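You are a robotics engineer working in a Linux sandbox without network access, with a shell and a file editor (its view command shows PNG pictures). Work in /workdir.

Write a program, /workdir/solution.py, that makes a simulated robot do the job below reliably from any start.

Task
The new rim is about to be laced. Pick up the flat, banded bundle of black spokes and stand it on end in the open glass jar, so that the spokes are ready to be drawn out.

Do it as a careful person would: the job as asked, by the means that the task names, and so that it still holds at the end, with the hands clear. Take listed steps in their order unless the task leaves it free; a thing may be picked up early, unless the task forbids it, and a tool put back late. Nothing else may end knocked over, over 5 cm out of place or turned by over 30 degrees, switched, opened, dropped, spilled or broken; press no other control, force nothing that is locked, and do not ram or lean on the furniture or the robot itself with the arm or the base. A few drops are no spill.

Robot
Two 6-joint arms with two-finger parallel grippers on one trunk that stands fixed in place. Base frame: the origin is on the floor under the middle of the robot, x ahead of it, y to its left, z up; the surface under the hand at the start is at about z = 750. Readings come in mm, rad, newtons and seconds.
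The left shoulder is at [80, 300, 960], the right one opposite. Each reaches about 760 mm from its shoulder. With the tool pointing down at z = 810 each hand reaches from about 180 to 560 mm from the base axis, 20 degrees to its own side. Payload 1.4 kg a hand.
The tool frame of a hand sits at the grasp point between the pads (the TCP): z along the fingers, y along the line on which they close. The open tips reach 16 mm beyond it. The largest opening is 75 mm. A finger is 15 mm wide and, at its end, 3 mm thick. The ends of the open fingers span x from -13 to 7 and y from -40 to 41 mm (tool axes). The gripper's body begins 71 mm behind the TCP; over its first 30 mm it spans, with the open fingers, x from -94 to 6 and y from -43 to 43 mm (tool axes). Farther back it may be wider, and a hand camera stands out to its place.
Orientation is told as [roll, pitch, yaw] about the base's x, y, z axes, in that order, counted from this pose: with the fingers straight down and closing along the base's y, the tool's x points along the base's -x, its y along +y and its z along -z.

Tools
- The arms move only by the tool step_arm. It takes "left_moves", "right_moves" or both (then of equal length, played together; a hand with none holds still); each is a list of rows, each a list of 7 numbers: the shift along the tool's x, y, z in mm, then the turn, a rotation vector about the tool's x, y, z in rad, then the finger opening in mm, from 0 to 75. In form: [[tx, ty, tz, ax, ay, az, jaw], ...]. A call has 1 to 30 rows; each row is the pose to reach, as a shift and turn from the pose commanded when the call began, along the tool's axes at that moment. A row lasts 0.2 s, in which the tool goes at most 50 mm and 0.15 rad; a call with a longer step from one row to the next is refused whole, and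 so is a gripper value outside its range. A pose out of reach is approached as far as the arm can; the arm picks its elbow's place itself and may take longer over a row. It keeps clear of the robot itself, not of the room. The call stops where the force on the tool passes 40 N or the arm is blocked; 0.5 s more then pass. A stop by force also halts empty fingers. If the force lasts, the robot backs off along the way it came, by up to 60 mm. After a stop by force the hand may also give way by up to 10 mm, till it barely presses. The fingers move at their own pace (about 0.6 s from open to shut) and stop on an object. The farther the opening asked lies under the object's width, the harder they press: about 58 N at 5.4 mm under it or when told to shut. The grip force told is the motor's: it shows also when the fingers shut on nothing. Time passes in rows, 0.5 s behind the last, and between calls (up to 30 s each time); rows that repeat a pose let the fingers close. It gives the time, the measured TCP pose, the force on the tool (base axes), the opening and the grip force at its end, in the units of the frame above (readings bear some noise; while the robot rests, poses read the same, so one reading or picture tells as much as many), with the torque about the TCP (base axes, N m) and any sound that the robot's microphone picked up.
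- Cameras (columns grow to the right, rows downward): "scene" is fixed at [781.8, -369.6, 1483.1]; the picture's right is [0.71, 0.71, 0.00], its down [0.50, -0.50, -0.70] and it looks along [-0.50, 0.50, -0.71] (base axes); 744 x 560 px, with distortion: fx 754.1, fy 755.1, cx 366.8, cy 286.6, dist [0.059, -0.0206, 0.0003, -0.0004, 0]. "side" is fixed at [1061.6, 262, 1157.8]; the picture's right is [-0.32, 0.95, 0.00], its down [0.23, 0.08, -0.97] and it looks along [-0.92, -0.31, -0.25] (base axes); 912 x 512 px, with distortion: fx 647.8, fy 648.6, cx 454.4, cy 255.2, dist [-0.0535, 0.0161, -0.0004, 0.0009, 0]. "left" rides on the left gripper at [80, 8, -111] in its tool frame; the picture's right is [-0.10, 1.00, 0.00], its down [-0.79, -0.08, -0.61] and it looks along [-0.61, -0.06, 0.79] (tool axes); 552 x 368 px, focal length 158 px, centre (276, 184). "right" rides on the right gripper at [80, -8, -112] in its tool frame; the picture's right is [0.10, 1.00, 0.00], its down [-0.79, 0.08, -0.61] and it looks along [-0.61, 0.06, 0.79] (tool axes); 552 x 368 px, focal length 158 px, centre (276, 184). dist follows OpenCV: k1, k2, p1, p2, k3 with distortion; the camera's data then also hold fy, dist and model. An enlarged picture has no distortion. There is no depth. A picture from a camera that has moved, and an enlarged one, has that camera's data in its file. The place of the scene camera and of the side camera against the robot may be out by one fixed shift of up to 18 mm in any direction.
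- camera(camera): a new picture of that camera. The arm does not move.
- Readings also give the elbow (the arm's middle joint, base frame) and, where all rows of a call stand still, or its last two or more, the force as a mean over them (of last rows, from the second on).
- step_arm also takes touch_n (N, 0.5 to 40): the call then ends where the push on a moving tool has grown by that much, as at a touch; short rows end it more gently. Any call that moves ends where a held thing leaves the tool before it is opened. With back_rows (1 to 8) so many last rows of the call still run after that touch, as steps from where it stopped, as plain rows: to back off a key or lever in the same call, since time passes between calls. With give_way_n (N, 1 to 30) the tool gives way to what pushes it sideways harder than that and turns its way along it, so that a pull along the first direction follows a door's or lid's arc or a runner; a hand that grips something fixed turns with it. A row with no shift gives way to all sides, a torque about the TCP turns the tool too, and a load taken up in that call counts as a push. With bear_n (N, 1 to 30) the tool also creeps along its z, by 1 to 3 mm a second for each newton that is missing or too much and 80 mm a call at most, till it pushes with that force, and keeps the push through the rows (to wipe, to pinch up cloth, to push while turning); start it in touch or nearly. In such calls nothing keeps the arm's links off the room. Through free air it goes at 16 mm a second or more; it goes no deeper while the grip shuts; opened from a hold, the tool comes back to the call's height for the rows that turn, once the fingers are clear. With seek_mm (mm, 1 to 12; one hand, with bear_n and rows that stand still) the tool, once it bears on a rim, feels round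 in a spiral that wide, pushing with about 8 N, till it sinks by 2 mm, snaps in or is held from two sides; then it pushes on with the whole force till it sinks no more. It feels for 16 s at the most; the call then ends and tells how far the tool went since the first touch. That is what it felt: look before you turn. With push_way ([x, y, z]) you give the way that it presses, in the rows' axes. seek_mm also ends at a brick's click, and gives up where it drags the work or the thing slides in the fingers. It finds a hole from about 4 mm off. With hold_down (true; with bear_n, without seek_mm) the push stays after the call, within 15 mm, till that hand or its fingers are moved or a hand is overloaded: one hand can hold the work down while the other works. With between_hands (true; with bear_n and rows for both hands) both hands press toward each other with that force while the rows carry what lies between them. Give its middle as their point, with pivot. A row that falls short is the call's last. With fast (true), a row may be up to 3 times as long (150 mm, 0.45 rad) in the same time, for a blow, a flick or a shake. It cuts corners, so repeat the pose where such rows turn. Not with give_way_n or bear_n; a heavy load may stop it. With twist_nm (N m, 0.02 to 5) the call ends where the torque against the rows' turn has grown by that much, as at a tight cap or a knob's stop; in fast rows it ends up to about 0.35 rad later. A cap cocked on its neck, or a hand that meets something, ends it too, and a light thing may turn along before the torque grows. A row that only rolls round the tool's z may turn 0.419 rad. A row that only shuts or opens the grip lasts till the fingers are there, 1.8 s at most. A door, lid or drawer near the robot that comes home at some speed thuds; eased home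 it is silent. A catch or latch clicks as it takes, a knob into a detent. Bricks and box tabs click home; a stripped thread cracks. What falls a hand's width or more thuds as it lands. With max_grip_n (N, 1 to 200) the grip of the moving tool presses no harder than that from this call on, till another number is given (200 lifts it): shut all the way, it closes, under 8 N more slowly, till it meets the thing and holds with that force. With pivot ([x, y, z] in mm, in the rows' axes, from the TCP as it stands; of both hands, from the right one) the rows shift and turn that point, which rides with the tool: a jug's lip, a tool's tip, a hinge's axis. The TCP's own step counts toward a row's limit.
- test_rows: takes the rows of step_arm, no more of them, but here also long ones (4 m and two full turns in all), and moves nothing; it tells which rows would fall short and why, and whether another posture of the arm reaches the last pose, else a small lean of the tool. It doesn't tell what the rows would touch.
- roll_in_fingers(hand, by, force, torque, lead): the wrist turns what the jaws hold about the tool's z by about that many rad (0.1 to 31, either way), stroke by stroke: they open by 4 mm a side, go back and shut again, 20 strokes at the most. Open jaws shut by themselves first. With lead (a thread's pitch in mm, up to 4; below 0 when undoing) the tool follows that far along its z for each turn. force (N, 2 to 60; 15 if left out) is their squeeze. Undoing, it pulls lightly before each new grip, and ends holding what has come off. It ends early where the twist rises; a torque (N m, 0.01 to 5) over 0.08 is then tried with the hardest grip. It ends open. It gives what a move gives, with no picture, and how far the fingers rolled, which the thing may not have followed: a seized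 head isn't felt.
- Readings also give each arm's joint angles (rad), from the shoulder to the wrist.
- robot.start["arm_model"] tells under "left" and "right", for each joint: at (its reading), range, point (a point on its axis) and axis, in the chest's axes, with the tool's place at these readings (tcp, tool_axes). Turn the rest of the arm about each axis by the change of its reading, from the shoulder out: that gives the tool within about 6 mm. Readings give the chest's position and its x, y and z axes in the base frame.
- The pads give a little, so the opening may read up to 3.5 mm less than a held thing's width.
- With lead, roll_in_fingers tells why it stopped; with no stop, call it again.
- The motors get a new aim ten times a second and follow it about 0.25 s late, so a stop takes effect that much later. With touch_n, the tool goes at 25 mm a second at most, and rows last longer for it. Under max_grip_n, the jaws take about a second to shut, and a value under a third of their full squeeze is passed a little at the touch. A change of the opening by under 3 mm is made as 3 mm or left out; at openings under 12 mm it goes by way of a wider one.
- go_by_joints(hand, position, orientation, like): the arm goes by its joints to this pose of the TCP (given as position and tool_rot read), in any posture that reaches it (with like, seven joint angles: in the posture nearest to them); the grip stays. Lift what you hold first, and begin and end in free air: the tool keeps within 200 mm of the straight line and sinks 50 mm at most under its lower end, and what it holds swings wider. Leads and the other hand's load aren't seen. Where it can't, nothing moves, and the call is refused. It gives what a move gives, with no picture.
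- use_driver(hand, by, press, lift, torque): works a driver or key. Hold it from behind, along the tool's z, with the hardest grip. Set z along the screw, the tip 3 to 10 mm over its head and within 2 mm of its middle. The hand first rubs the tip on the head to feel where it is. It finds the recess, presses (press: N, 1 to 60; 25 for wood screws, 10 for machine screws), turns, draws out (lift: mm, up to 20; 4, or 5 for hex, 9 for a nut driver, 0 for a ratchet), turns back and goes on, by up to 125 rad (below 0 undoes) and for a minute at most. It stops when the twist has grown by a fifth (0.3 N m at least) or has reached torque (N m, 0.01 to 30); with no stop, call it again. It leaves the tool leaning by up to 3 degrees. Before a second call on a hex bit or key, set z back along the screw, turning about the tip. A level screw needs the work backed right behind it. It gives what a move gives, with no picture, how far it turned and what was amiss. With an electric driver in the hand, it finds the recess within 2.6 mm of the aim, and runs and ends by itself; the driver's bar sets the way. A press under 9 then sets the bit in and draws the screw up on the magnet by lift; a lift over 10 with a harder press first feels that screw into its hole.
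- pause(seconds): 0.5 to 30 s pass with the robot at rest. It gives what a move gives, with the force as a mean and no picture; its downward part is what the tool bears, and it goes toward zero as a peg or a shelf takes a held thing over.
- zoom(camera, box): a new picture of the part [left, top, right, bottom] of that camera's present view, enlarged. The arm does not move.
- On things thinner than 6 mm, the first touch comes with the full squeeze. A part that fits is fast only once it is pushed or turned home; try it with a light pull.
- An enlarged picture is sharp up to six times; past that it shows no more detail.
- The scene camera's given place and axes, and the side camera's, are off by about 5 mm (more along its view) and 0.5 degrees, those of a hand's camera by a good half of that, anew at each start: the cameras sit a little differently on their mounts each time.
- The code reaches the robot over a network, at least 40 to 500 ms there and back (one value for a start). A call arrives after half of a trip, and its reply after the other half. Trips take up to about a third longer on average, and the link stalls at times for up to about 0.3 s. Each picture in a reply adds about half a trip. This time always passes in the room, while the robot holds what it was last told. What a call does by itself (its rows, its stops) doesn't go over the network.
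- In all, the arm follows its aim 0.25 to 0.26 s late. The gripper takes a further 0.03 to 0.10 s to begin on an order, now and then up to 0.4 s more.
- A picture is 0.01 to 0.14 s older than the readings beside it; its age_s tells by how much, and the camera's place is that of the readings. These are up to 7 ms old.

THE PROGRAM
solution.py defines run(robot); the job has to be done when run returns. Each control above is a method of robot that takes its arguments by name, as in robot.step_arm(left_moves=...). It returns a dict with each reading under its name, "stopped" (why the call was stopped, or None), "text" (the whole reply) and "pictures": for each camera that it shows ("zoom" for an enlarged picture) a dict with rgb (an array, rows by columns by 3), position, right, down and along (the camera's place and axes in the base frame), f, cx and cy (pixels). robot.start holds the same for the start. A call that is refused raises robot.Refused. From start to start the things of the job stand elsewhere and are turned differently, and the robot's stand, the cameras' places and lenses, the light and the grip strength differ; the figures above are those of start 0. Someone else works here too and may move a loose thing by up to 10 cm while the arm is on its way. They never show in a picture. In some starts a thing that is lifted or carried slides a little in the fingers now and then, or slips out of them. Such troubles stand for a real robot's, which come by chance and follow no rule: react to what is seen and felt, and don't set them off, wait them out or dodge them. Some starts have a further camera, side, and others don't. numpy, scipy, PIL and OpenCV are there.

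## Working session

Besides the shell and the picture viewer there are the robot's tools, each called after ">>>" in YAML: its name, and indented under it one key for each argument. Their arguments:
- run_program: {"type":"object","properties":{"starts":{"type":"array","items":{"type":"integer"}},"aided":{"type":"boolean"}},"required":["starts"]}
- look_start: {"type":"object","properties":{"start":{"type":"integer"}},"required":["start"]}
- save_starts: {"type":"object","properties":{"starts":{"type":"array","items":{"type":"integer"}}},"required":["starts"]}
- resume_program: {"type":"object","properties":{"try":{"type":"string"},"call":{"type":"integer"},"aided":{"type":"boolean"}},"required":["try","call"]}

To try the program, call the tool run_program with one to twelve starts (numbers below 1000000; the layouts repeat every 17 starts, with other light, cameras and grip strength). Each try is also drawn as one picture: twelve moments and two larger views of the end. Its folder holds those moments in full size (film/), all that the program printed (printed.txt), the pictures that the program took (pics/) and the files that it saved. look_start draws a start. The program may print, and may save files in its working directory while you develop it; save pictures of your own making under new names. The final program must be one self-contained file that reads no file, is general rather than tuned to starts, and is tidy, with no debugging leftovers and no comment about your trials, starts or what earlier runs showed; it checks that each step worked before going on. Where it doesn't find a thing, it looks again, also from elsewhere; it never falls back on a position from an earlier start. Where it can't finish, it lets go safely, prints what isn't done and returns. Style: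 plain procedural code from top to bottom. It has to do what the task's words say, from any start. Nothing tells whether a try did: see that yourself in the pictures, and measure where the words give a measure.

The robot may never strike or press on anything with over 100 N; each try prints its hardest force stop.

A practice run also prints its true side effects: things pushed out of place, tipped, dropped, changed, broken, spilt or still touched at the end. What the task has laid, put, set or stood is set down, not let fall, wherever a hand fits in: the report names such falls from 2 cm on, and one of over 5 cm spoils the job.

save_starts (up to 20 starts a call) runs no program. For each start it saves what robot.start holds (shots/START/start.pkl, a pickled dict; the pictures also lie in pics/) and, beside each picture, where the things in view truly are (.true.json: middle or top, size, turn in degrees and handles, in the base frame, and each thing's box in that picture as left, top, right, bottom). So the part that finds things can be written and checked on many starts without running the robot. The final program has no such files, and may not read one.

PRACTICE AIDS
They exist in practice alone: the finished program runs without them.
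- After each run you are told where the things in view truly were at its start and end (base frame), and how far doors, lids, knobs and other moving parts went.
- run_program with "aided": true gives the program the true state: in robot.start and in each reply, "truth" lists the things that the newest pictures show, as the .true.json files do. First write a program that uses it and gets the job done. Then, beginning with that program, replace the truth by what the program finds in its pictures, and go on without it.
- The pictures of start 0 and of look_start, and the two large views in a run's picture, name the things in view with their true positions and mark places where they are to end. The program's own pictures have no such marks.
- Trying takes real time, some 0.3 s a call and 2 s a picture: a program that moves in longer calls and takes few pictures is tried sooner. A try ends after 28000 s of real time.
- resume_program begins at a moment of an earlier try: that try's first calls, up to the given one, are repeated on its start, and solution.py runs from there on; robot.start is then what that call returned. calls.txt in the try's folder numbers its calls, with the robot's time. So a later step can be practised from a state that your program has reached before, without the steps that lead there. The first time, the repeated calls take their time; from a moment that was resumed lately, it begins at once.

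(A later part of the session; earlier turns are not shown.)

View /workdir/dev/ends_cmp.png

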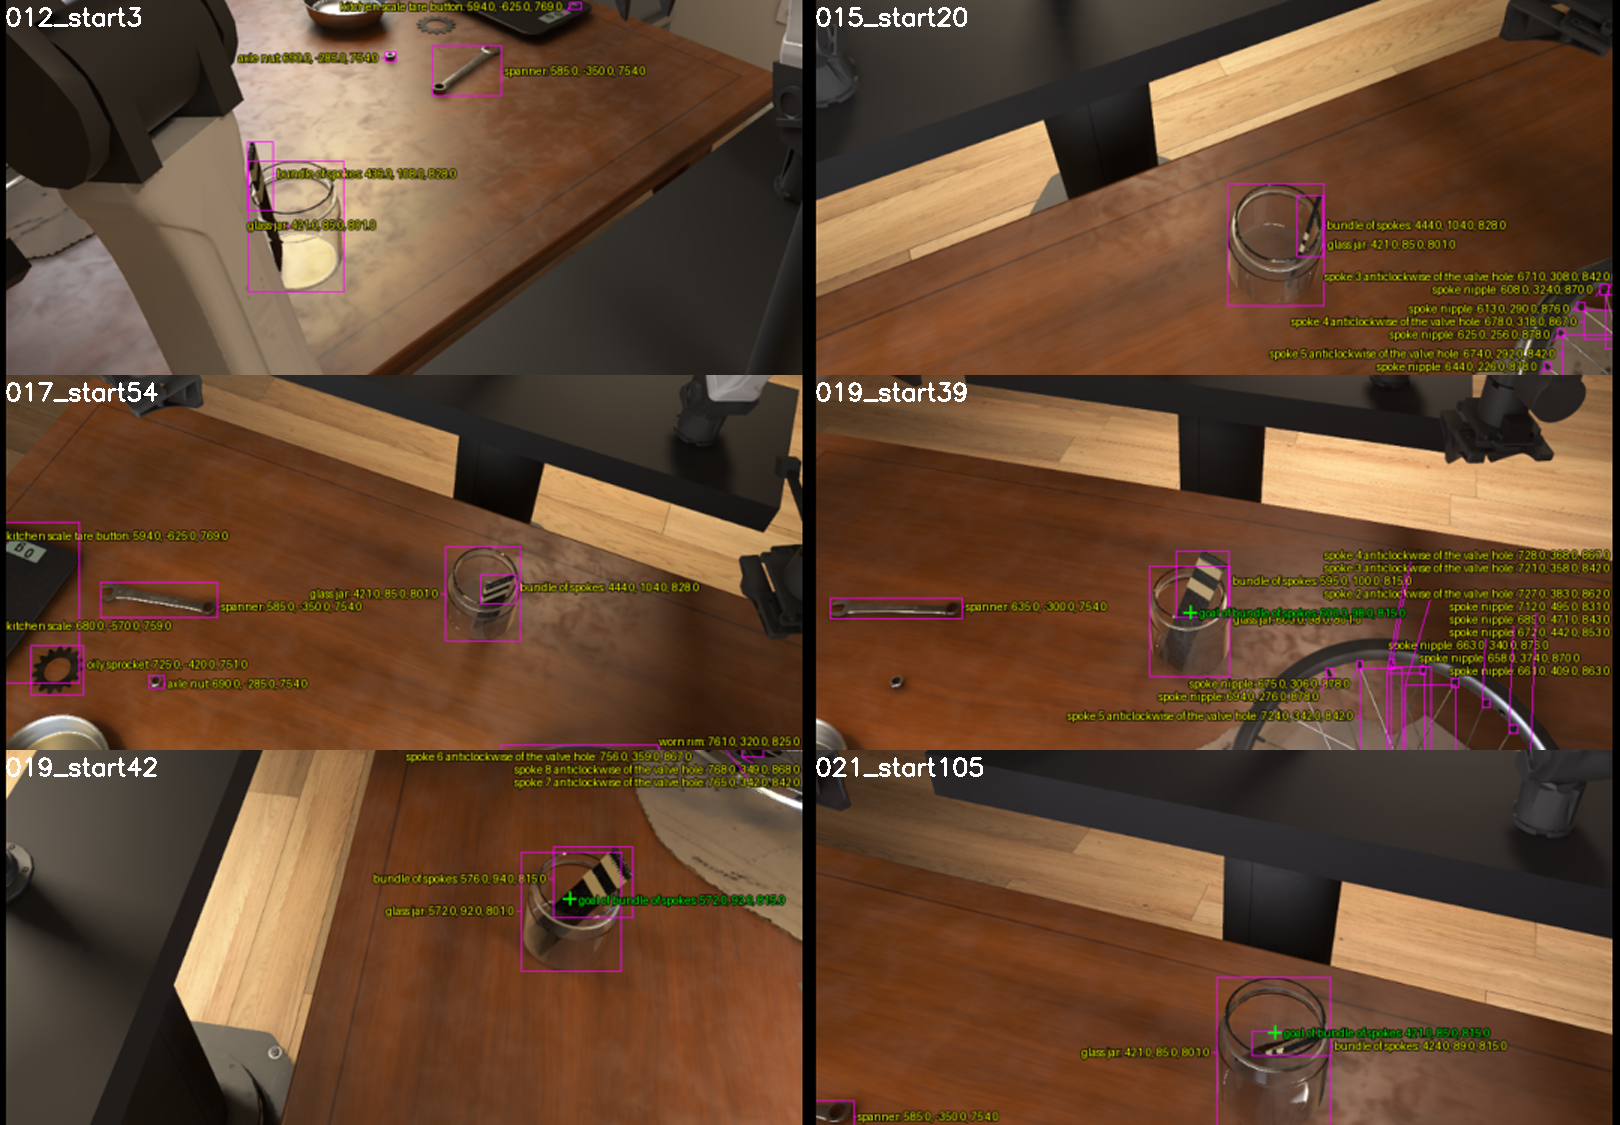

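>>> run_program:
  starts: [114,115,116,117,118]

```text
start 114: the program ran to its end; ended at 164 s after 96 calls; force stops 0; side effects: none; picture: runs/022_start114/film.png
truly, at the start (base frame, mm): bundle of spokes middle [550.0, -127.0, 752.0], turned 55.0 degrees; glass jar middle [470.0, 165.0, 801.0], turned -8.0 degrees; spoke nipple middle [663.0, 340.0, 876.0], turned 37.0 degrees; spoke nipple middle [658.0, 374.0, 870.0], turned 27.0 degrees; spanner middle [635.0, -300.0, 754.0], turned -78.0 degrees; spoke nipple middle [675.0, 306.0, 878.0], turned 32.0 degrees; spoke nipple middle [694.0, 276.0, 878.0], turned 31.0 degrees; spoke nipple middle [718.0, 250.0, 875.0], turned 34.0 degrees; spoke 3 anticlockwise of the valve hole middle [721.0, 358.0, 842.0], turned to -0.0 degrees (shut 0.0, open 25.0); spoke 5 anticlockwise of the valve hole middle [724.0, 342.0, 842.0], turned to 0.0 degrees (shut 0.0, open 25.0); spoke 4 anticlockwise of the valve hole middle [728.0, 368.0, 867.0], turned to -0.0 degrees (shut 0.0, open 25.0); spoke 2 anticlockwise of the valve hole middle [727.0, 383.0, 862.0], turned to -0.0 degrees (shut 0.0, open 25.0); spoke nipple middle [748.0, 231.0, 870.0], turned 22.0 degrees; spoke 6 anticlockwise of the valve hole middle [756.0, 309.0, 867.0], turned to -0.0 degrees (shut 0.0, open 25.0); spoke 1 anticlockwise of the valve hole middle [733.0, 419.0, 825.0], turned to -0.0 degrees (shut 0.0, open 25.0); spoke 7 anticlockwise of the valve hole middle [765.0, 292.0, 842.0], turned to 0.0 degrees (shut 0.0, open 25.0)
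truly, at the end (base frame, mm): bundle of spokes middle [489.0, 186.0, 827.0], turned 49.0 degrees; glass jar middle [470.0, 165.0, 801.0], turned -8.0 degrees; spoke nipple middle [658.0, 374.0, 870.0], turned 27.0 degrees; spoke nipple middle [663.0, 340.0, 876.0], turned 37.0 degrees; spoke nipple middle [675.0, 306.0, 878.0], turned 32.0 degrees; spanner middle [635.0, -300.0, 754.0], turned -78.0 degrees; spoke nipple middle [694.0, 276.0, 878.0], turned 31.0 degrees; spoke 2 anticlockwise of the valve hole middle [727.0, 383.0, 862.0], turned to -0.0 degrees (shut 0.0, open 25.0); spoke 3 anticlockwise of the valve hole middle [721.0, 358.0, 842.0], turned to -0.0 degrees (shut 0.0, open 25.0); spoke 4 anticlockwise of the valve hole middle [728.0, 368.0, 867.0], turned to -0.0 degrees (shut 0.0, open 25.0); spoke 5 anticlockwise of the valve hole middle [724.0, 342.0, 842.0], turned to 0.0 degrees (shut 0.0, open 25.0); spoke 1 anticlockwise of the valve hole middle [733.0, 419.0, 825.0], turned to -0.0 degrees (shut 0.0, open 25.0); spoke nipple middle [718.0, 250.0, 875.0], turned 34.0 degrees; spoke 27 anticlockwise of the valve hole middle [743.0, 432.0, 822.0], turned to -0.0 degrees (shut 0.0, open 25.0); spoke 28 anticlockwise of the valve hole middle [753.0, 440.0, 846.0], turned to -0.0 degrees (shut 0.0, open 25.0); spoke 6 anticlockwise of the valve hole middle [756.0, 309.0, 867.0], turned to -0.0 degrees (shut 0.0, open 25.0)
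truly, parts that move: spoke 3 anticlockwise of the valve hole turns from 0 (shut) to 25 (open) degrees: -0 at the start, -0 to -0 on the way, -0 at the end; spoke 5 anticlockwise of the valve hole turns from 0 (shut) to 25 (open) degrees: 0 at the start, 0 to 0 on the way, 0 at the end; spoke 4 anticlockwise of the valve hole turns from 0 (shut) to 25 (open) degrees: -0 at the start, -0 to -0 on the way, -0 at the end; spoke 2 anticlockwise of the valve hole turns from 0 (shut) to 25 (open) degrees: -0 at the start, -0 to -0 on the way, -0 at the end; spoke 6 anticlockwise of the valve hole turns from 0 (shut) to 25 (open) degrees: -0 at the start, -0 to -0 on the way, -0 at the end; spoke 1 anticlockwise of the valve hole turns from 0 (shut) to 25 (open) degrees: -0 at the start, -0 to -0 on the way, -0 at the end; spoke 7 anticlockwise of the valve hole turns from 0 (shut) to 25 (open) degrees: 0 at the start, 0 to 0 on the way, 0 at the end; kitchen scale tare button slides from 0 (shut) to 2 (open) mm: -0 at the start, -0 to -0 on the way, -0 at the end
The bundle stands in the jar.

start 115: the program ran to its end; ended at 153 s after 88 calls; force stops 0; side effects: none; picture: runs/022_start115/film.png
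truly, at the start (base frame, mm): bundle of spokes middle [403.0, -68.0, 752.0], turned 43.0 degrees; glass jar middle [550.0, 100.0, 801.0], turned -90.0 degrees; spoke nipple middle [613.0, 340.0, 876.0], turned 37.0 degrees; spoke nipple middle [608.0, 374.0, 870.0], turned 27.0 degrees; spoke nipple middle [625.0, 306.0, 878.0], turned 32.0 degrees; spanner middle [585.0, -300.0, 754.0], turned -78.0 degrees; spoke nipple middle [611.0, 409.0, 863.0], turned 42.0 degrees; spoke nipple middle [644.0, 276.0, 878.0], turned 31.0 degrees; spoke nipple middle [622.0, 442.0, 853.0], turned 23.0 degrees; spoke nipple middle [668.0, 250.0, 875.0], turned 34.0 degrees; spoke 3 anticlockwise of the valve hole middle [671.0, 358.0, 842.0], turned to -0.0 degrees (shut 0.0, open 25.0); spoke 5 anticlockwise of the valve hole middle [674.0, 342.0, 842.0], turned to 0.0 degrees (shut 0.0, open 25.0); spoke 4 anticlockwise of the valve hole middle [678.0, 368.0, 867.0], turned to -0.0 degrees (shut 0.0, open 25.0); spoke 2 anticlockwise of the valve hole middle [677.0, 383.0, 862.0], turned to -0.0 degrees (shut 0.0, open 25.0); spoke 6 anticlockwise of the valve hole middle [706.0, 309.0, 867.0], turned to -0.0 degrees (shut 0.0, open 25.0); spoke 1 anticlockwise of the valve hole middle [683.0, 419.0, 825.0], turned to -0.0 degrees (shut 0.0, open 25.0)
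truly, at the end (base frame, mm): bundle of spokes middle [572.0, 118.0, 828.0], turned 39.0 degrees; glass jar middle [550.0, 100.0, 801.0], turned -90.0 degrees; spoke nipple middle [608.0, 374.0, 870.0], turned 27.0 degrees; spoke nipple middle [611.0, 409.0, 863.0], turned 42.0 degrees; spoke nipple middle [613.0, 340.0, 876.0], turned 37.0 degrees; spoke nipple middle [622.0, 442.0, 853.0], turned 23.0 degrees; spoke nipple middle [625.0, 306.0, 878.0], turned 32.0 degrees; spanner middle [585.0, -300.0, 754.0], turned -78.0 degrees; spoke nipple middle [644.0, 276.0, 878.0], turned 31.0 degrees; kitchen scale tare button middle [594.0, -575.0, 769.0], slid to -0.0 (shut 0.0, open 2.0); spoke 2 anticlockwise of the valve hole middle [677.0, 383.0, 862.0], turned to -0.0 degrees (shut 0.0, open 25.0); spoke 3 anticlockwise of the valve hole middle [671.0, 358.0, 842.0], turned to -0.0 degrees (shut 0.0, open 25.0); spoke 4 anticlockwise of the valve hole middle [678.0, 368.0, 867.0], turned to -0.0 degrees (shut 0.0, open 25.0); spoke 5 anticlockwise of the valve hole middle [674.0, 342.0, 842.0], turned to 0.0 degrees (shut 0.0, open 25.0); spoke 1 anticlockwise of the valve hole middle [683.0, 419.0, 825.0], turned to -0.0 degrees (shut 0.0, open 25.0); spoke 27 anticlockwise of the valve hole middle [693.0, 432.0, 822.0], turned to -0.0 degrees (shut 0.0, open 25.0)
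truly, parts that move: spoke 3 anticlockwise of the valve hole turns from 0 (shut) to 25 (open) degrees: -0 at the start, -0 to -0 on the way, -0 at the end; spoke 5 anticlockwise of the valve hole turns from 0 (shut) to 25 (open) degrees: 0 at the start, 0 to 0 on the way, 0 at the end; spoke 4 anticlockwise of the valve hole turns from 0 (shut) to 25 (open) degrees: -0 at the start, -0 to -0 on the way, -0 at the end; spoke 2 anticlockwise of the valve hole turns from 0 (shut) to 25 (open) degrees: -0 at the start, -0 to -0 on the way, -0 at the end; spoke 6 anticlockwise of the valve hole turns from 0 (shut) to 25 (open) degrees: -0 at the start, -0 to -0 on the way, -0 at the end; spoke 1 anticlockwise of the valve hole turns from 0 (shut) to 25 (open) degrees: -0 at the start, -0 to -0 on the way, -0 at the end; spoke 7 anticlockwise of the valve hole turns from 0 (shut) to 25 (open) degrees: 0 at the start, 0 to 0 on the way, 0 at the end; kitchen scale tare button slides from 0 (shut) to 2 (open) mm: -0 at the start, -0 to -0 on the way, -0 at the end
The bundle stands in the jar.

start 116: the program ran to its end; ended at 164 s after 90 calls; force stops 0; side effects: none; picture: runs/022_start116/film.png
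truly, at the start (base frame, mm): bundle of spokes middle [453.0, -64.0, 752.0], turned 32.0 degrees; glass jar middle [650.0, 100.0, 801.0], turned -90.0 degrees; spanner middle [685.0, -300.0, 754.0], turned -78.0 degrees; spoke nipple middle [713.0, 340.0, 876.0], turned 37.0 degrees; spoke nipple middle [725.0, 306.0, 878.0], turned 32.0 degrees; spoke 3 anticlockwise of the valve hole middle [771.0, 358.0, 842.0], turned to -0.0 degrees (shut 0.0, open 25.0); spoke 5 anticlockwise of the valve hole middle [774.0, 342.0, 842.0], turned to 0.0 degrees (shut 0.0, open 25.0); spoke 4 anticlockwise of the valve hole middle [778.0, 368.0, 867.0], turned to -0.0 degrees (shut 0.0, open 25.0); spoke 2 anticlockwise of the valve hole middle [777.0, 383.0, 862.0], turned to -0.0 degrees (shut 0.0, open 25.0); spoke 1 anticlockwise of the valve hole middle [783.0, 419.0, 825.0], turned to -0.0 degrees (shut 0.0, open 25.0); spoke 6 anticlockwise of the valve hole middle [806.0, 309.0, 867.0], turned to -0.0 degrees (shut 0.0, open 25.0); axle nut middle [790.0, -235.0, 754.0], turned -90.0 degrees; kitchen scale tare button middle [694.0, -575.0, 769.0], slid to -0.0 (shut 0.0, open 2.0); spoke 7 anticlockwise of the valve hole middle [815.0, 292.0, 842.0], turned to 0.0 degrees (shut 0.0, open 25.0); spoke 27 anticlockwise of the valve hole middle [793.0, 432.0, 822.0], turned to -0.0 degrees (shut 0.0, open 25.0); spoke 8 anticlockwise of the valve hole middle [818.0, 299.0, 868.0], turned to 0.0 degrees (shut 0.0, open 25.0)
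truly, at the end (base frame, mm): bundle of spokes middle [677.0, 93.0, 828.0], turned -15.0 degrees; glass jar middle [650.0, 100.0, 801.0], turned -90.0 degrees; spoke nipple middle [713.0, 340.0, 876.0], turned 37.0 degrees; spoke nipple middle [725.0, 306.0, 878.0], turned 32.0 degrees; spanner middle [685.0, -300.0, 754.0], turned -78.0 degrees; kitchen scale tare button middle [694.0, -575.0, 769.0], slid to -0.0 (shut 0.0, open 2.0); spoke nipple middle [744.0, 276.0, 878.0], turned 31.0 degrees; spoke 2 anticlockwise of the valve hole middle [777.0, 383.0, 862.0], turned to -0.0 degrees (shut 0.0, open 25.0); spoke 3 anticlockwise of the valve hole middle [771.0, 358.0, 842.0], turned to -0.0 degrees (shut 0.0, open 25.0); spoke 4 anticlockwise of the valve hole middle [778.0, 368.0, 867.0], turned to -0.0 degrees (shut 0.0, open 25.0)
truly, parts that move: spoke 3 anticlockwise of the valve hole turns from 0 (shut) to 25 (open) degrees: -0 at the start, -0 to -0 on the way, -0 at the end; spoke 5 anticlockwise of the valve hole turns from 0 (shut) to 25 (open) degrees: 0 at the start, 0 to 0 on the way, 0 at the end; spoke 4 anticlockwise of the valve hole turns from 0 (shut) to 25 (open) degrees: -0 at the start, -0 to -0 on the way, -0 at the end; spoke 2 anticlockwise of the valve hole turns from 0 (shut) to 25 (open) degrees: -0 at the start, -0 to -0 on the way, -0 at the end; spoke 1 anticlockwise of the valve hole turns from 0 (shut) to 25 (open) degrees: -0 at the start, -0 to -0 on the way, -0 at the end; spoke 6 anticlockwise of the valve hole turns from 0 (shut) to 25 (open) degrees: -0 at the start, -0 to -0 on the way, -0 at the end; kitchen scale tare button slides from 0 (shut) to 2 (open) mm: -0 at the start, -0 to -0 on the way, -0 at the end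; spoke 7 anticlockwise of the valve hole turns from 0 (shut) to 25 (open) degrees: 0 at the start, 0 to 0 on the way, 0 at the end
The bundle stands in the jar.

start 117: the program ran to its end; ended at 168 s after 97 calls; force stops 0; side effects: none; picture: runs/022_start117/film.png
truly, at the start (base frame, mm): bundle of spokes middle [530.0, -50.0, 752.0], turned 70.0 degrees; glass jar middle [650.0, 50.0, 801.0], turned -90.0 degrees; spoke nipple middle [708.0, 324.0, 870.0], turned 27.0 degrees; spoke nipple middle [713.0, 290.0, 876.0], turned 37.0 degrees; spanner middle [685.0, -350.0, 754.0], turned -78.0 degrees; spoke nipple middle [711.0, 359.0, 863.0], turned 42.0 degrees; spoke nipple middle [725.0, 256.0, 878.0], turned 32.0 degrees; spoke nipple middle [722.0, 392.0, 853.0], turned 23.0 degrees; spoke nipple middle [744.0, 226.0, 878.0], turned 31.0 degrees; spoke 3 anticlockwise of the valve hole middle [771.0, 308.0, 842.0], turned to -0.0 degrees (shut 0.0, open 25.0); spoke 5 anticlockwise of the valve hole middle [774.0, 292.0, 842.0], turned to 0.0 degrees (shut 0.0, open 25.0); spoke 4 anticlockwise of the valve hole middle [778.0, 318.0, 867.0], turned to -0.0 degrees (shut 0.0, open 25.0); spoke 2 anticlockwise of the valve hole middle [777.0, 333.0, 862.0], turned to -0.0 degrees (shut 0.0, open 25.0); spoke nipple middle [768.0, 200.0, 875.0], turned 34.0 degrees; spoke 1 anticlockwise of the valve hole middle [783.0, 369.0, 825.0], turned to -0.0 degrees (shut 0.0, open 25.0); spoke 27 anticlockwise of the valve hole middle [793.0, 382.0, 822.0], turned to -0.0 degrees (shut 0.0, open 25.0)
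truly, at the end (base frame, mm): bundle of spokes middle [676.0, 36.0, 828.0], turned -24.0 degrees; glass jar middle [650.0, 50.0, 801.0], turned -90.0 degrees; spoke nipple middle [711.0, 359.0, 863.0], turned 42.0 degrees; spoke nipple middle [708.0, 324.0, 870.0], turned 27.0 degrees; spoke nipple middle [722.0, 392.0, 853.0], turned 23.0 degrees; spanner middle [685.0, -350.0, 754.0], turned -78.0 degrees; spoke nipple middle [713.0, 290.0, 876.0], turned 37.0 degrees; spoke nipple middle [725.0, 256.0, 878.0], turned 32.0 degrees
truly, parts that move: spoke 3 anticlockwise of the valve hole turns from 0 (shut) to 25 (open) degrees: -0 at the start, -0 to -0 on the way, -0 at the end; spoke 5 anticlockwise of the valve hole turns from 0 (shut) to 25 (open) degrees: 0 at the start, 0 to 0 on the way, 0 at the end; spoke 4 anticlockwise of the valve hole turns from 0 (shut) to 25 (open) degrees: -0 at the start, -0 to -0 on the way, -0 at the end; spoke 2 anticlockwise of the valve hole turns from 0 (shut) to 25 (open) degrees: -0 at the start, -0 to -0 on the way, -0 at the end; spoke 1 anticlockwise of the valve hole turns from 0 (shut) to 25 (open) degrees: -0 at the start, -0 to -0 on the way, -0 at the end; spoke 27 anticlockwise of the valve hole turns from 0 (shut) to 25 (open) degrees: -0 at the start, -0 to -0 on the way, -0 at the end; kitchen scale tare button slides from 0 (shut) to 2 (open) mm: -0 at the start, -0 to -0 on the way, -0 at the end; spoke 7 anticlockwise of the valve hole turns from 0 (shut) to 25 (open) degrees: 0 at the start, 0 to 0 on the way, 0 at the end
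The bundle stands in the jar.

start 118: the program ran to its end; ended at 159 s after 91 calls; force stops 0; side effects: none; picture: runs/022_start118/film.png
truly, at the start (base frame, mm): bundle of spokes middle [476.0, -77.0, 752.0], turned -96.0 degrees; glass jar middle [481.0, 170.0, 801.0], turned -137.0 degrees; spanner middle [635.0, -250.0, 754.0], turned -78.0 degrees; spoke 5 anticlockwise of the valve hole middle [724.0, 392.0, 842.0], turned to 0.0 degrees (shut 0.0, open 25.0); spoke 3 anticlockwise of the valve hole middle [721.0, 408.0, 842.0], turned to -0.0 degrees (shut 0.0, open 25.0); kitchen scale tare button middle [644.0, -525.0, 769.0], slid to -0.0 (shut 0.0, open 2.0); spoke 7 anticlockwise of the valve hole middle [765.0, 342.0, 842.0], turned to 0.0 degrees (shut 0.0, open 25.0); spoke 1 anticlockwise of the valve hole middle [733.0, 469.0, 825.0], turned to -0.0 degrees (shut 0.0, open 25.0); spoke 9 anticlockwise of the valve hole middle [778.0, 335.0, 836.0], turned to 0.0 degrees (shut 0.0, open 25.0); axle nut middle [740.0, -185.0, 754.0], turned -90.0 degrees; spoke 27 anticlockwise of the valve hole middle [743.0, 482.0, 822.0], turned to -0.0 degrees (shut 0.0, open 25.0); kitchen scale middle [730.0, -470.0, 759.0], turned -90.0 degrees; oily sprocket middle [775.0, -320.0, 751.0], turned -90.0 degrees; sprockets on the hub middle [799.0, 413.0, 786.0], turned to -0.0 degrees (shut 0.0, open 360.0); spoked wheel middle [810.0, 419.0, 823.0], turned 140.0 degrees; worn rim middle [811.0, 420.0, 825.0], turned 140.0 degrees
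truly, at the end (base frame, mm): bundle of spokes middle [499.0, 193.0, 828.0], turned 51.0 degrees; glass jar middle [481.0, 170.0, 801.0], turned -137.0 degrees; spanner middle [635.0, -250.0, 754.0], turned -78.0 degrees; spoke 3 anticlockwise of the valve hole middle [721.0, 408.0, 842.0], turned to -0.0 degrees (shut 0.0, open 25.0); spoke 5 anticlockwise of the valve hole middle [724.0, 392.0, 842.0], turned to 0.0 degrees (shut 0.0, open 25.0); spoke 1 anticlockwise of the valve hole middle [733.0, 469.0, 825.0], turned to -0.0 degrees (shut 0.0, open 25.0); spoke 27 anticlockwise of the valve hole middle [743.0, 482.0, 822.0], turned to -0.0 degrees (shut 0.0, open 25.0); kitchen scale middle [730.0, -470.0, 759.0], turned -90.0 degrees; spoke 7 anticlockwise of the valve hole middle [765.0, 342.0, 842.0], turned to 0.0 degrees (shut 0.0, open 25.0)
truly, parts that move: spoke 5 anticlockwise of the valve hole turns from 0 (shut) to 25 (open) degrees: 0 at the start, 0 to 0 on the way, 0 at the end; spoke 3 anticlockwise of the valve hole turns from 0 (shut) to 25 (open) degrees: -0 at the start, -0 to -0 on the way, -0 at the end; kitchen scale tare button slides from 0 (shut) to 2 (open) mm: -0 at the start, -0 to -0 on the way, -0 at the end; spoke 7 anticlockwise of the valve hole turns from 0 (shut) to 25 (open) degrees: 0 at the start, 0 to 0 on the way, 0 at the end; spoke 1 anticlockwise of the valve hole turns from 0 (shut) to 25 (open) degrees: -0 at the start, -0 to -0 on the way, -0 at the end; spoke 9 anticlockwise of the valve hole turns from 0 (shut) to 25 (open) degrees: 0 at the start, 0 to 0 on the way, 0 at the end; spoke 27 anticlockwise of the valve hole turns from 0 (shut) to 25 (open) degrees: -0 at the start, -0 to -0 on the way, -0 at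 the end; sprockets on the hub turns from 0 (shut) to 360 (open) degrees: -0 at the start, -0 to -0 on the way, -0 at the end
The bundle stands in the jar.
```

```bash
cd /workdir; md5sum solution.py; cmp solution.py dev/core.py && echo same-as-core; python3 - <<'E'
import cv2,numpy as np
ims=[]
for s in range(114,119):
    im=cv2.imread(f'runs/022_start{s}/film.png')[600:1000,50:590].copy()
    cv2.putText(im,str(s),(5,25),0,0.8,(255,255,255),2); ims.append(im)
ims.append(0*ims[0])
cv2.imwrite('dev/ends022.png',np.vstack([np.hstack(ims[i:i+3]) for i in range(0,6,3)]))
E
for d in runs/021_* runs/022_*; do echo "$d: $(cat $d/printed.txt | tr '\n' ' ')"; done
```

```text
906d8163b9e5ba77032b315dc9397007  solution.py
same-as-core
runs/021_start102: The bundle stands in the jar. 
runs/021_start103: The bundle stands in the jar. 
runs/021_start104: The bundle stands in the jar. 
runs/021_start105: The bundle stands in the jar. 
runs/021_start106: The bundle stands in the jar. 
runs/021_start107: The bundle stands in the jar. 
runs/021_start108: The bundle stands in the jar. 
runs/021_start109: The bundle stands in the jar. 
runs/021_start110: The bundle stands in the jar. 
runs/021_start111: The bundle stands in the jar. 
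runs/021_start112: The bundle stands in the jar. 
runs/021_start113: The bundle stands in the jar. 
runs/022_start114: The bundle stands in the jar. 
runs/022_start115: The bundle stands in the jar. 
runs/022_start116: The bundle stands in the jar. 
runs/022_start117: The bundle stands in the jar. 
runs/022_start118: The bundle stands in the jar. 
```

View /workdir/dev/ends022.png

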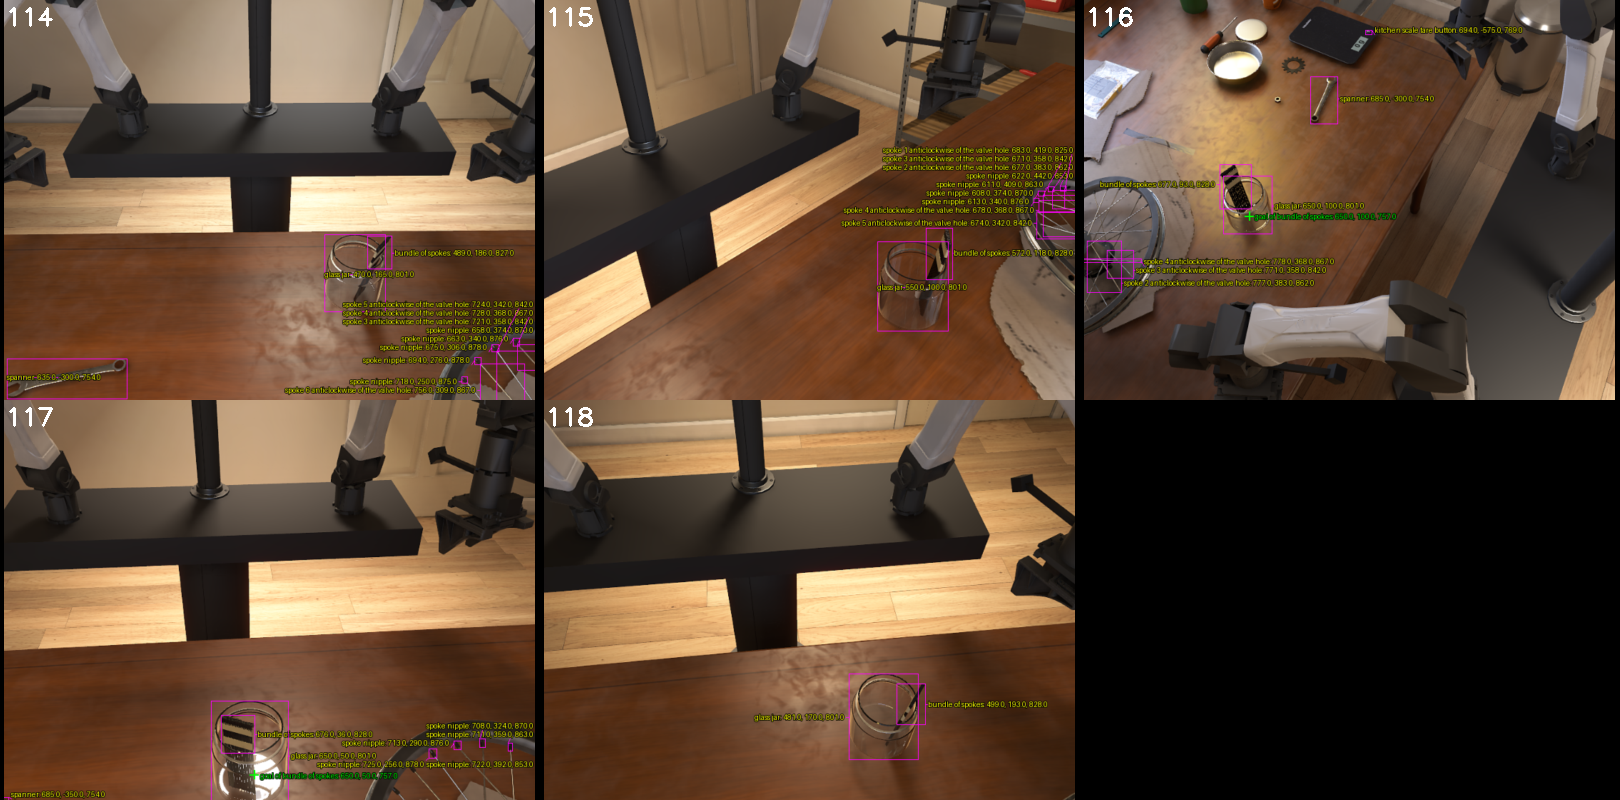

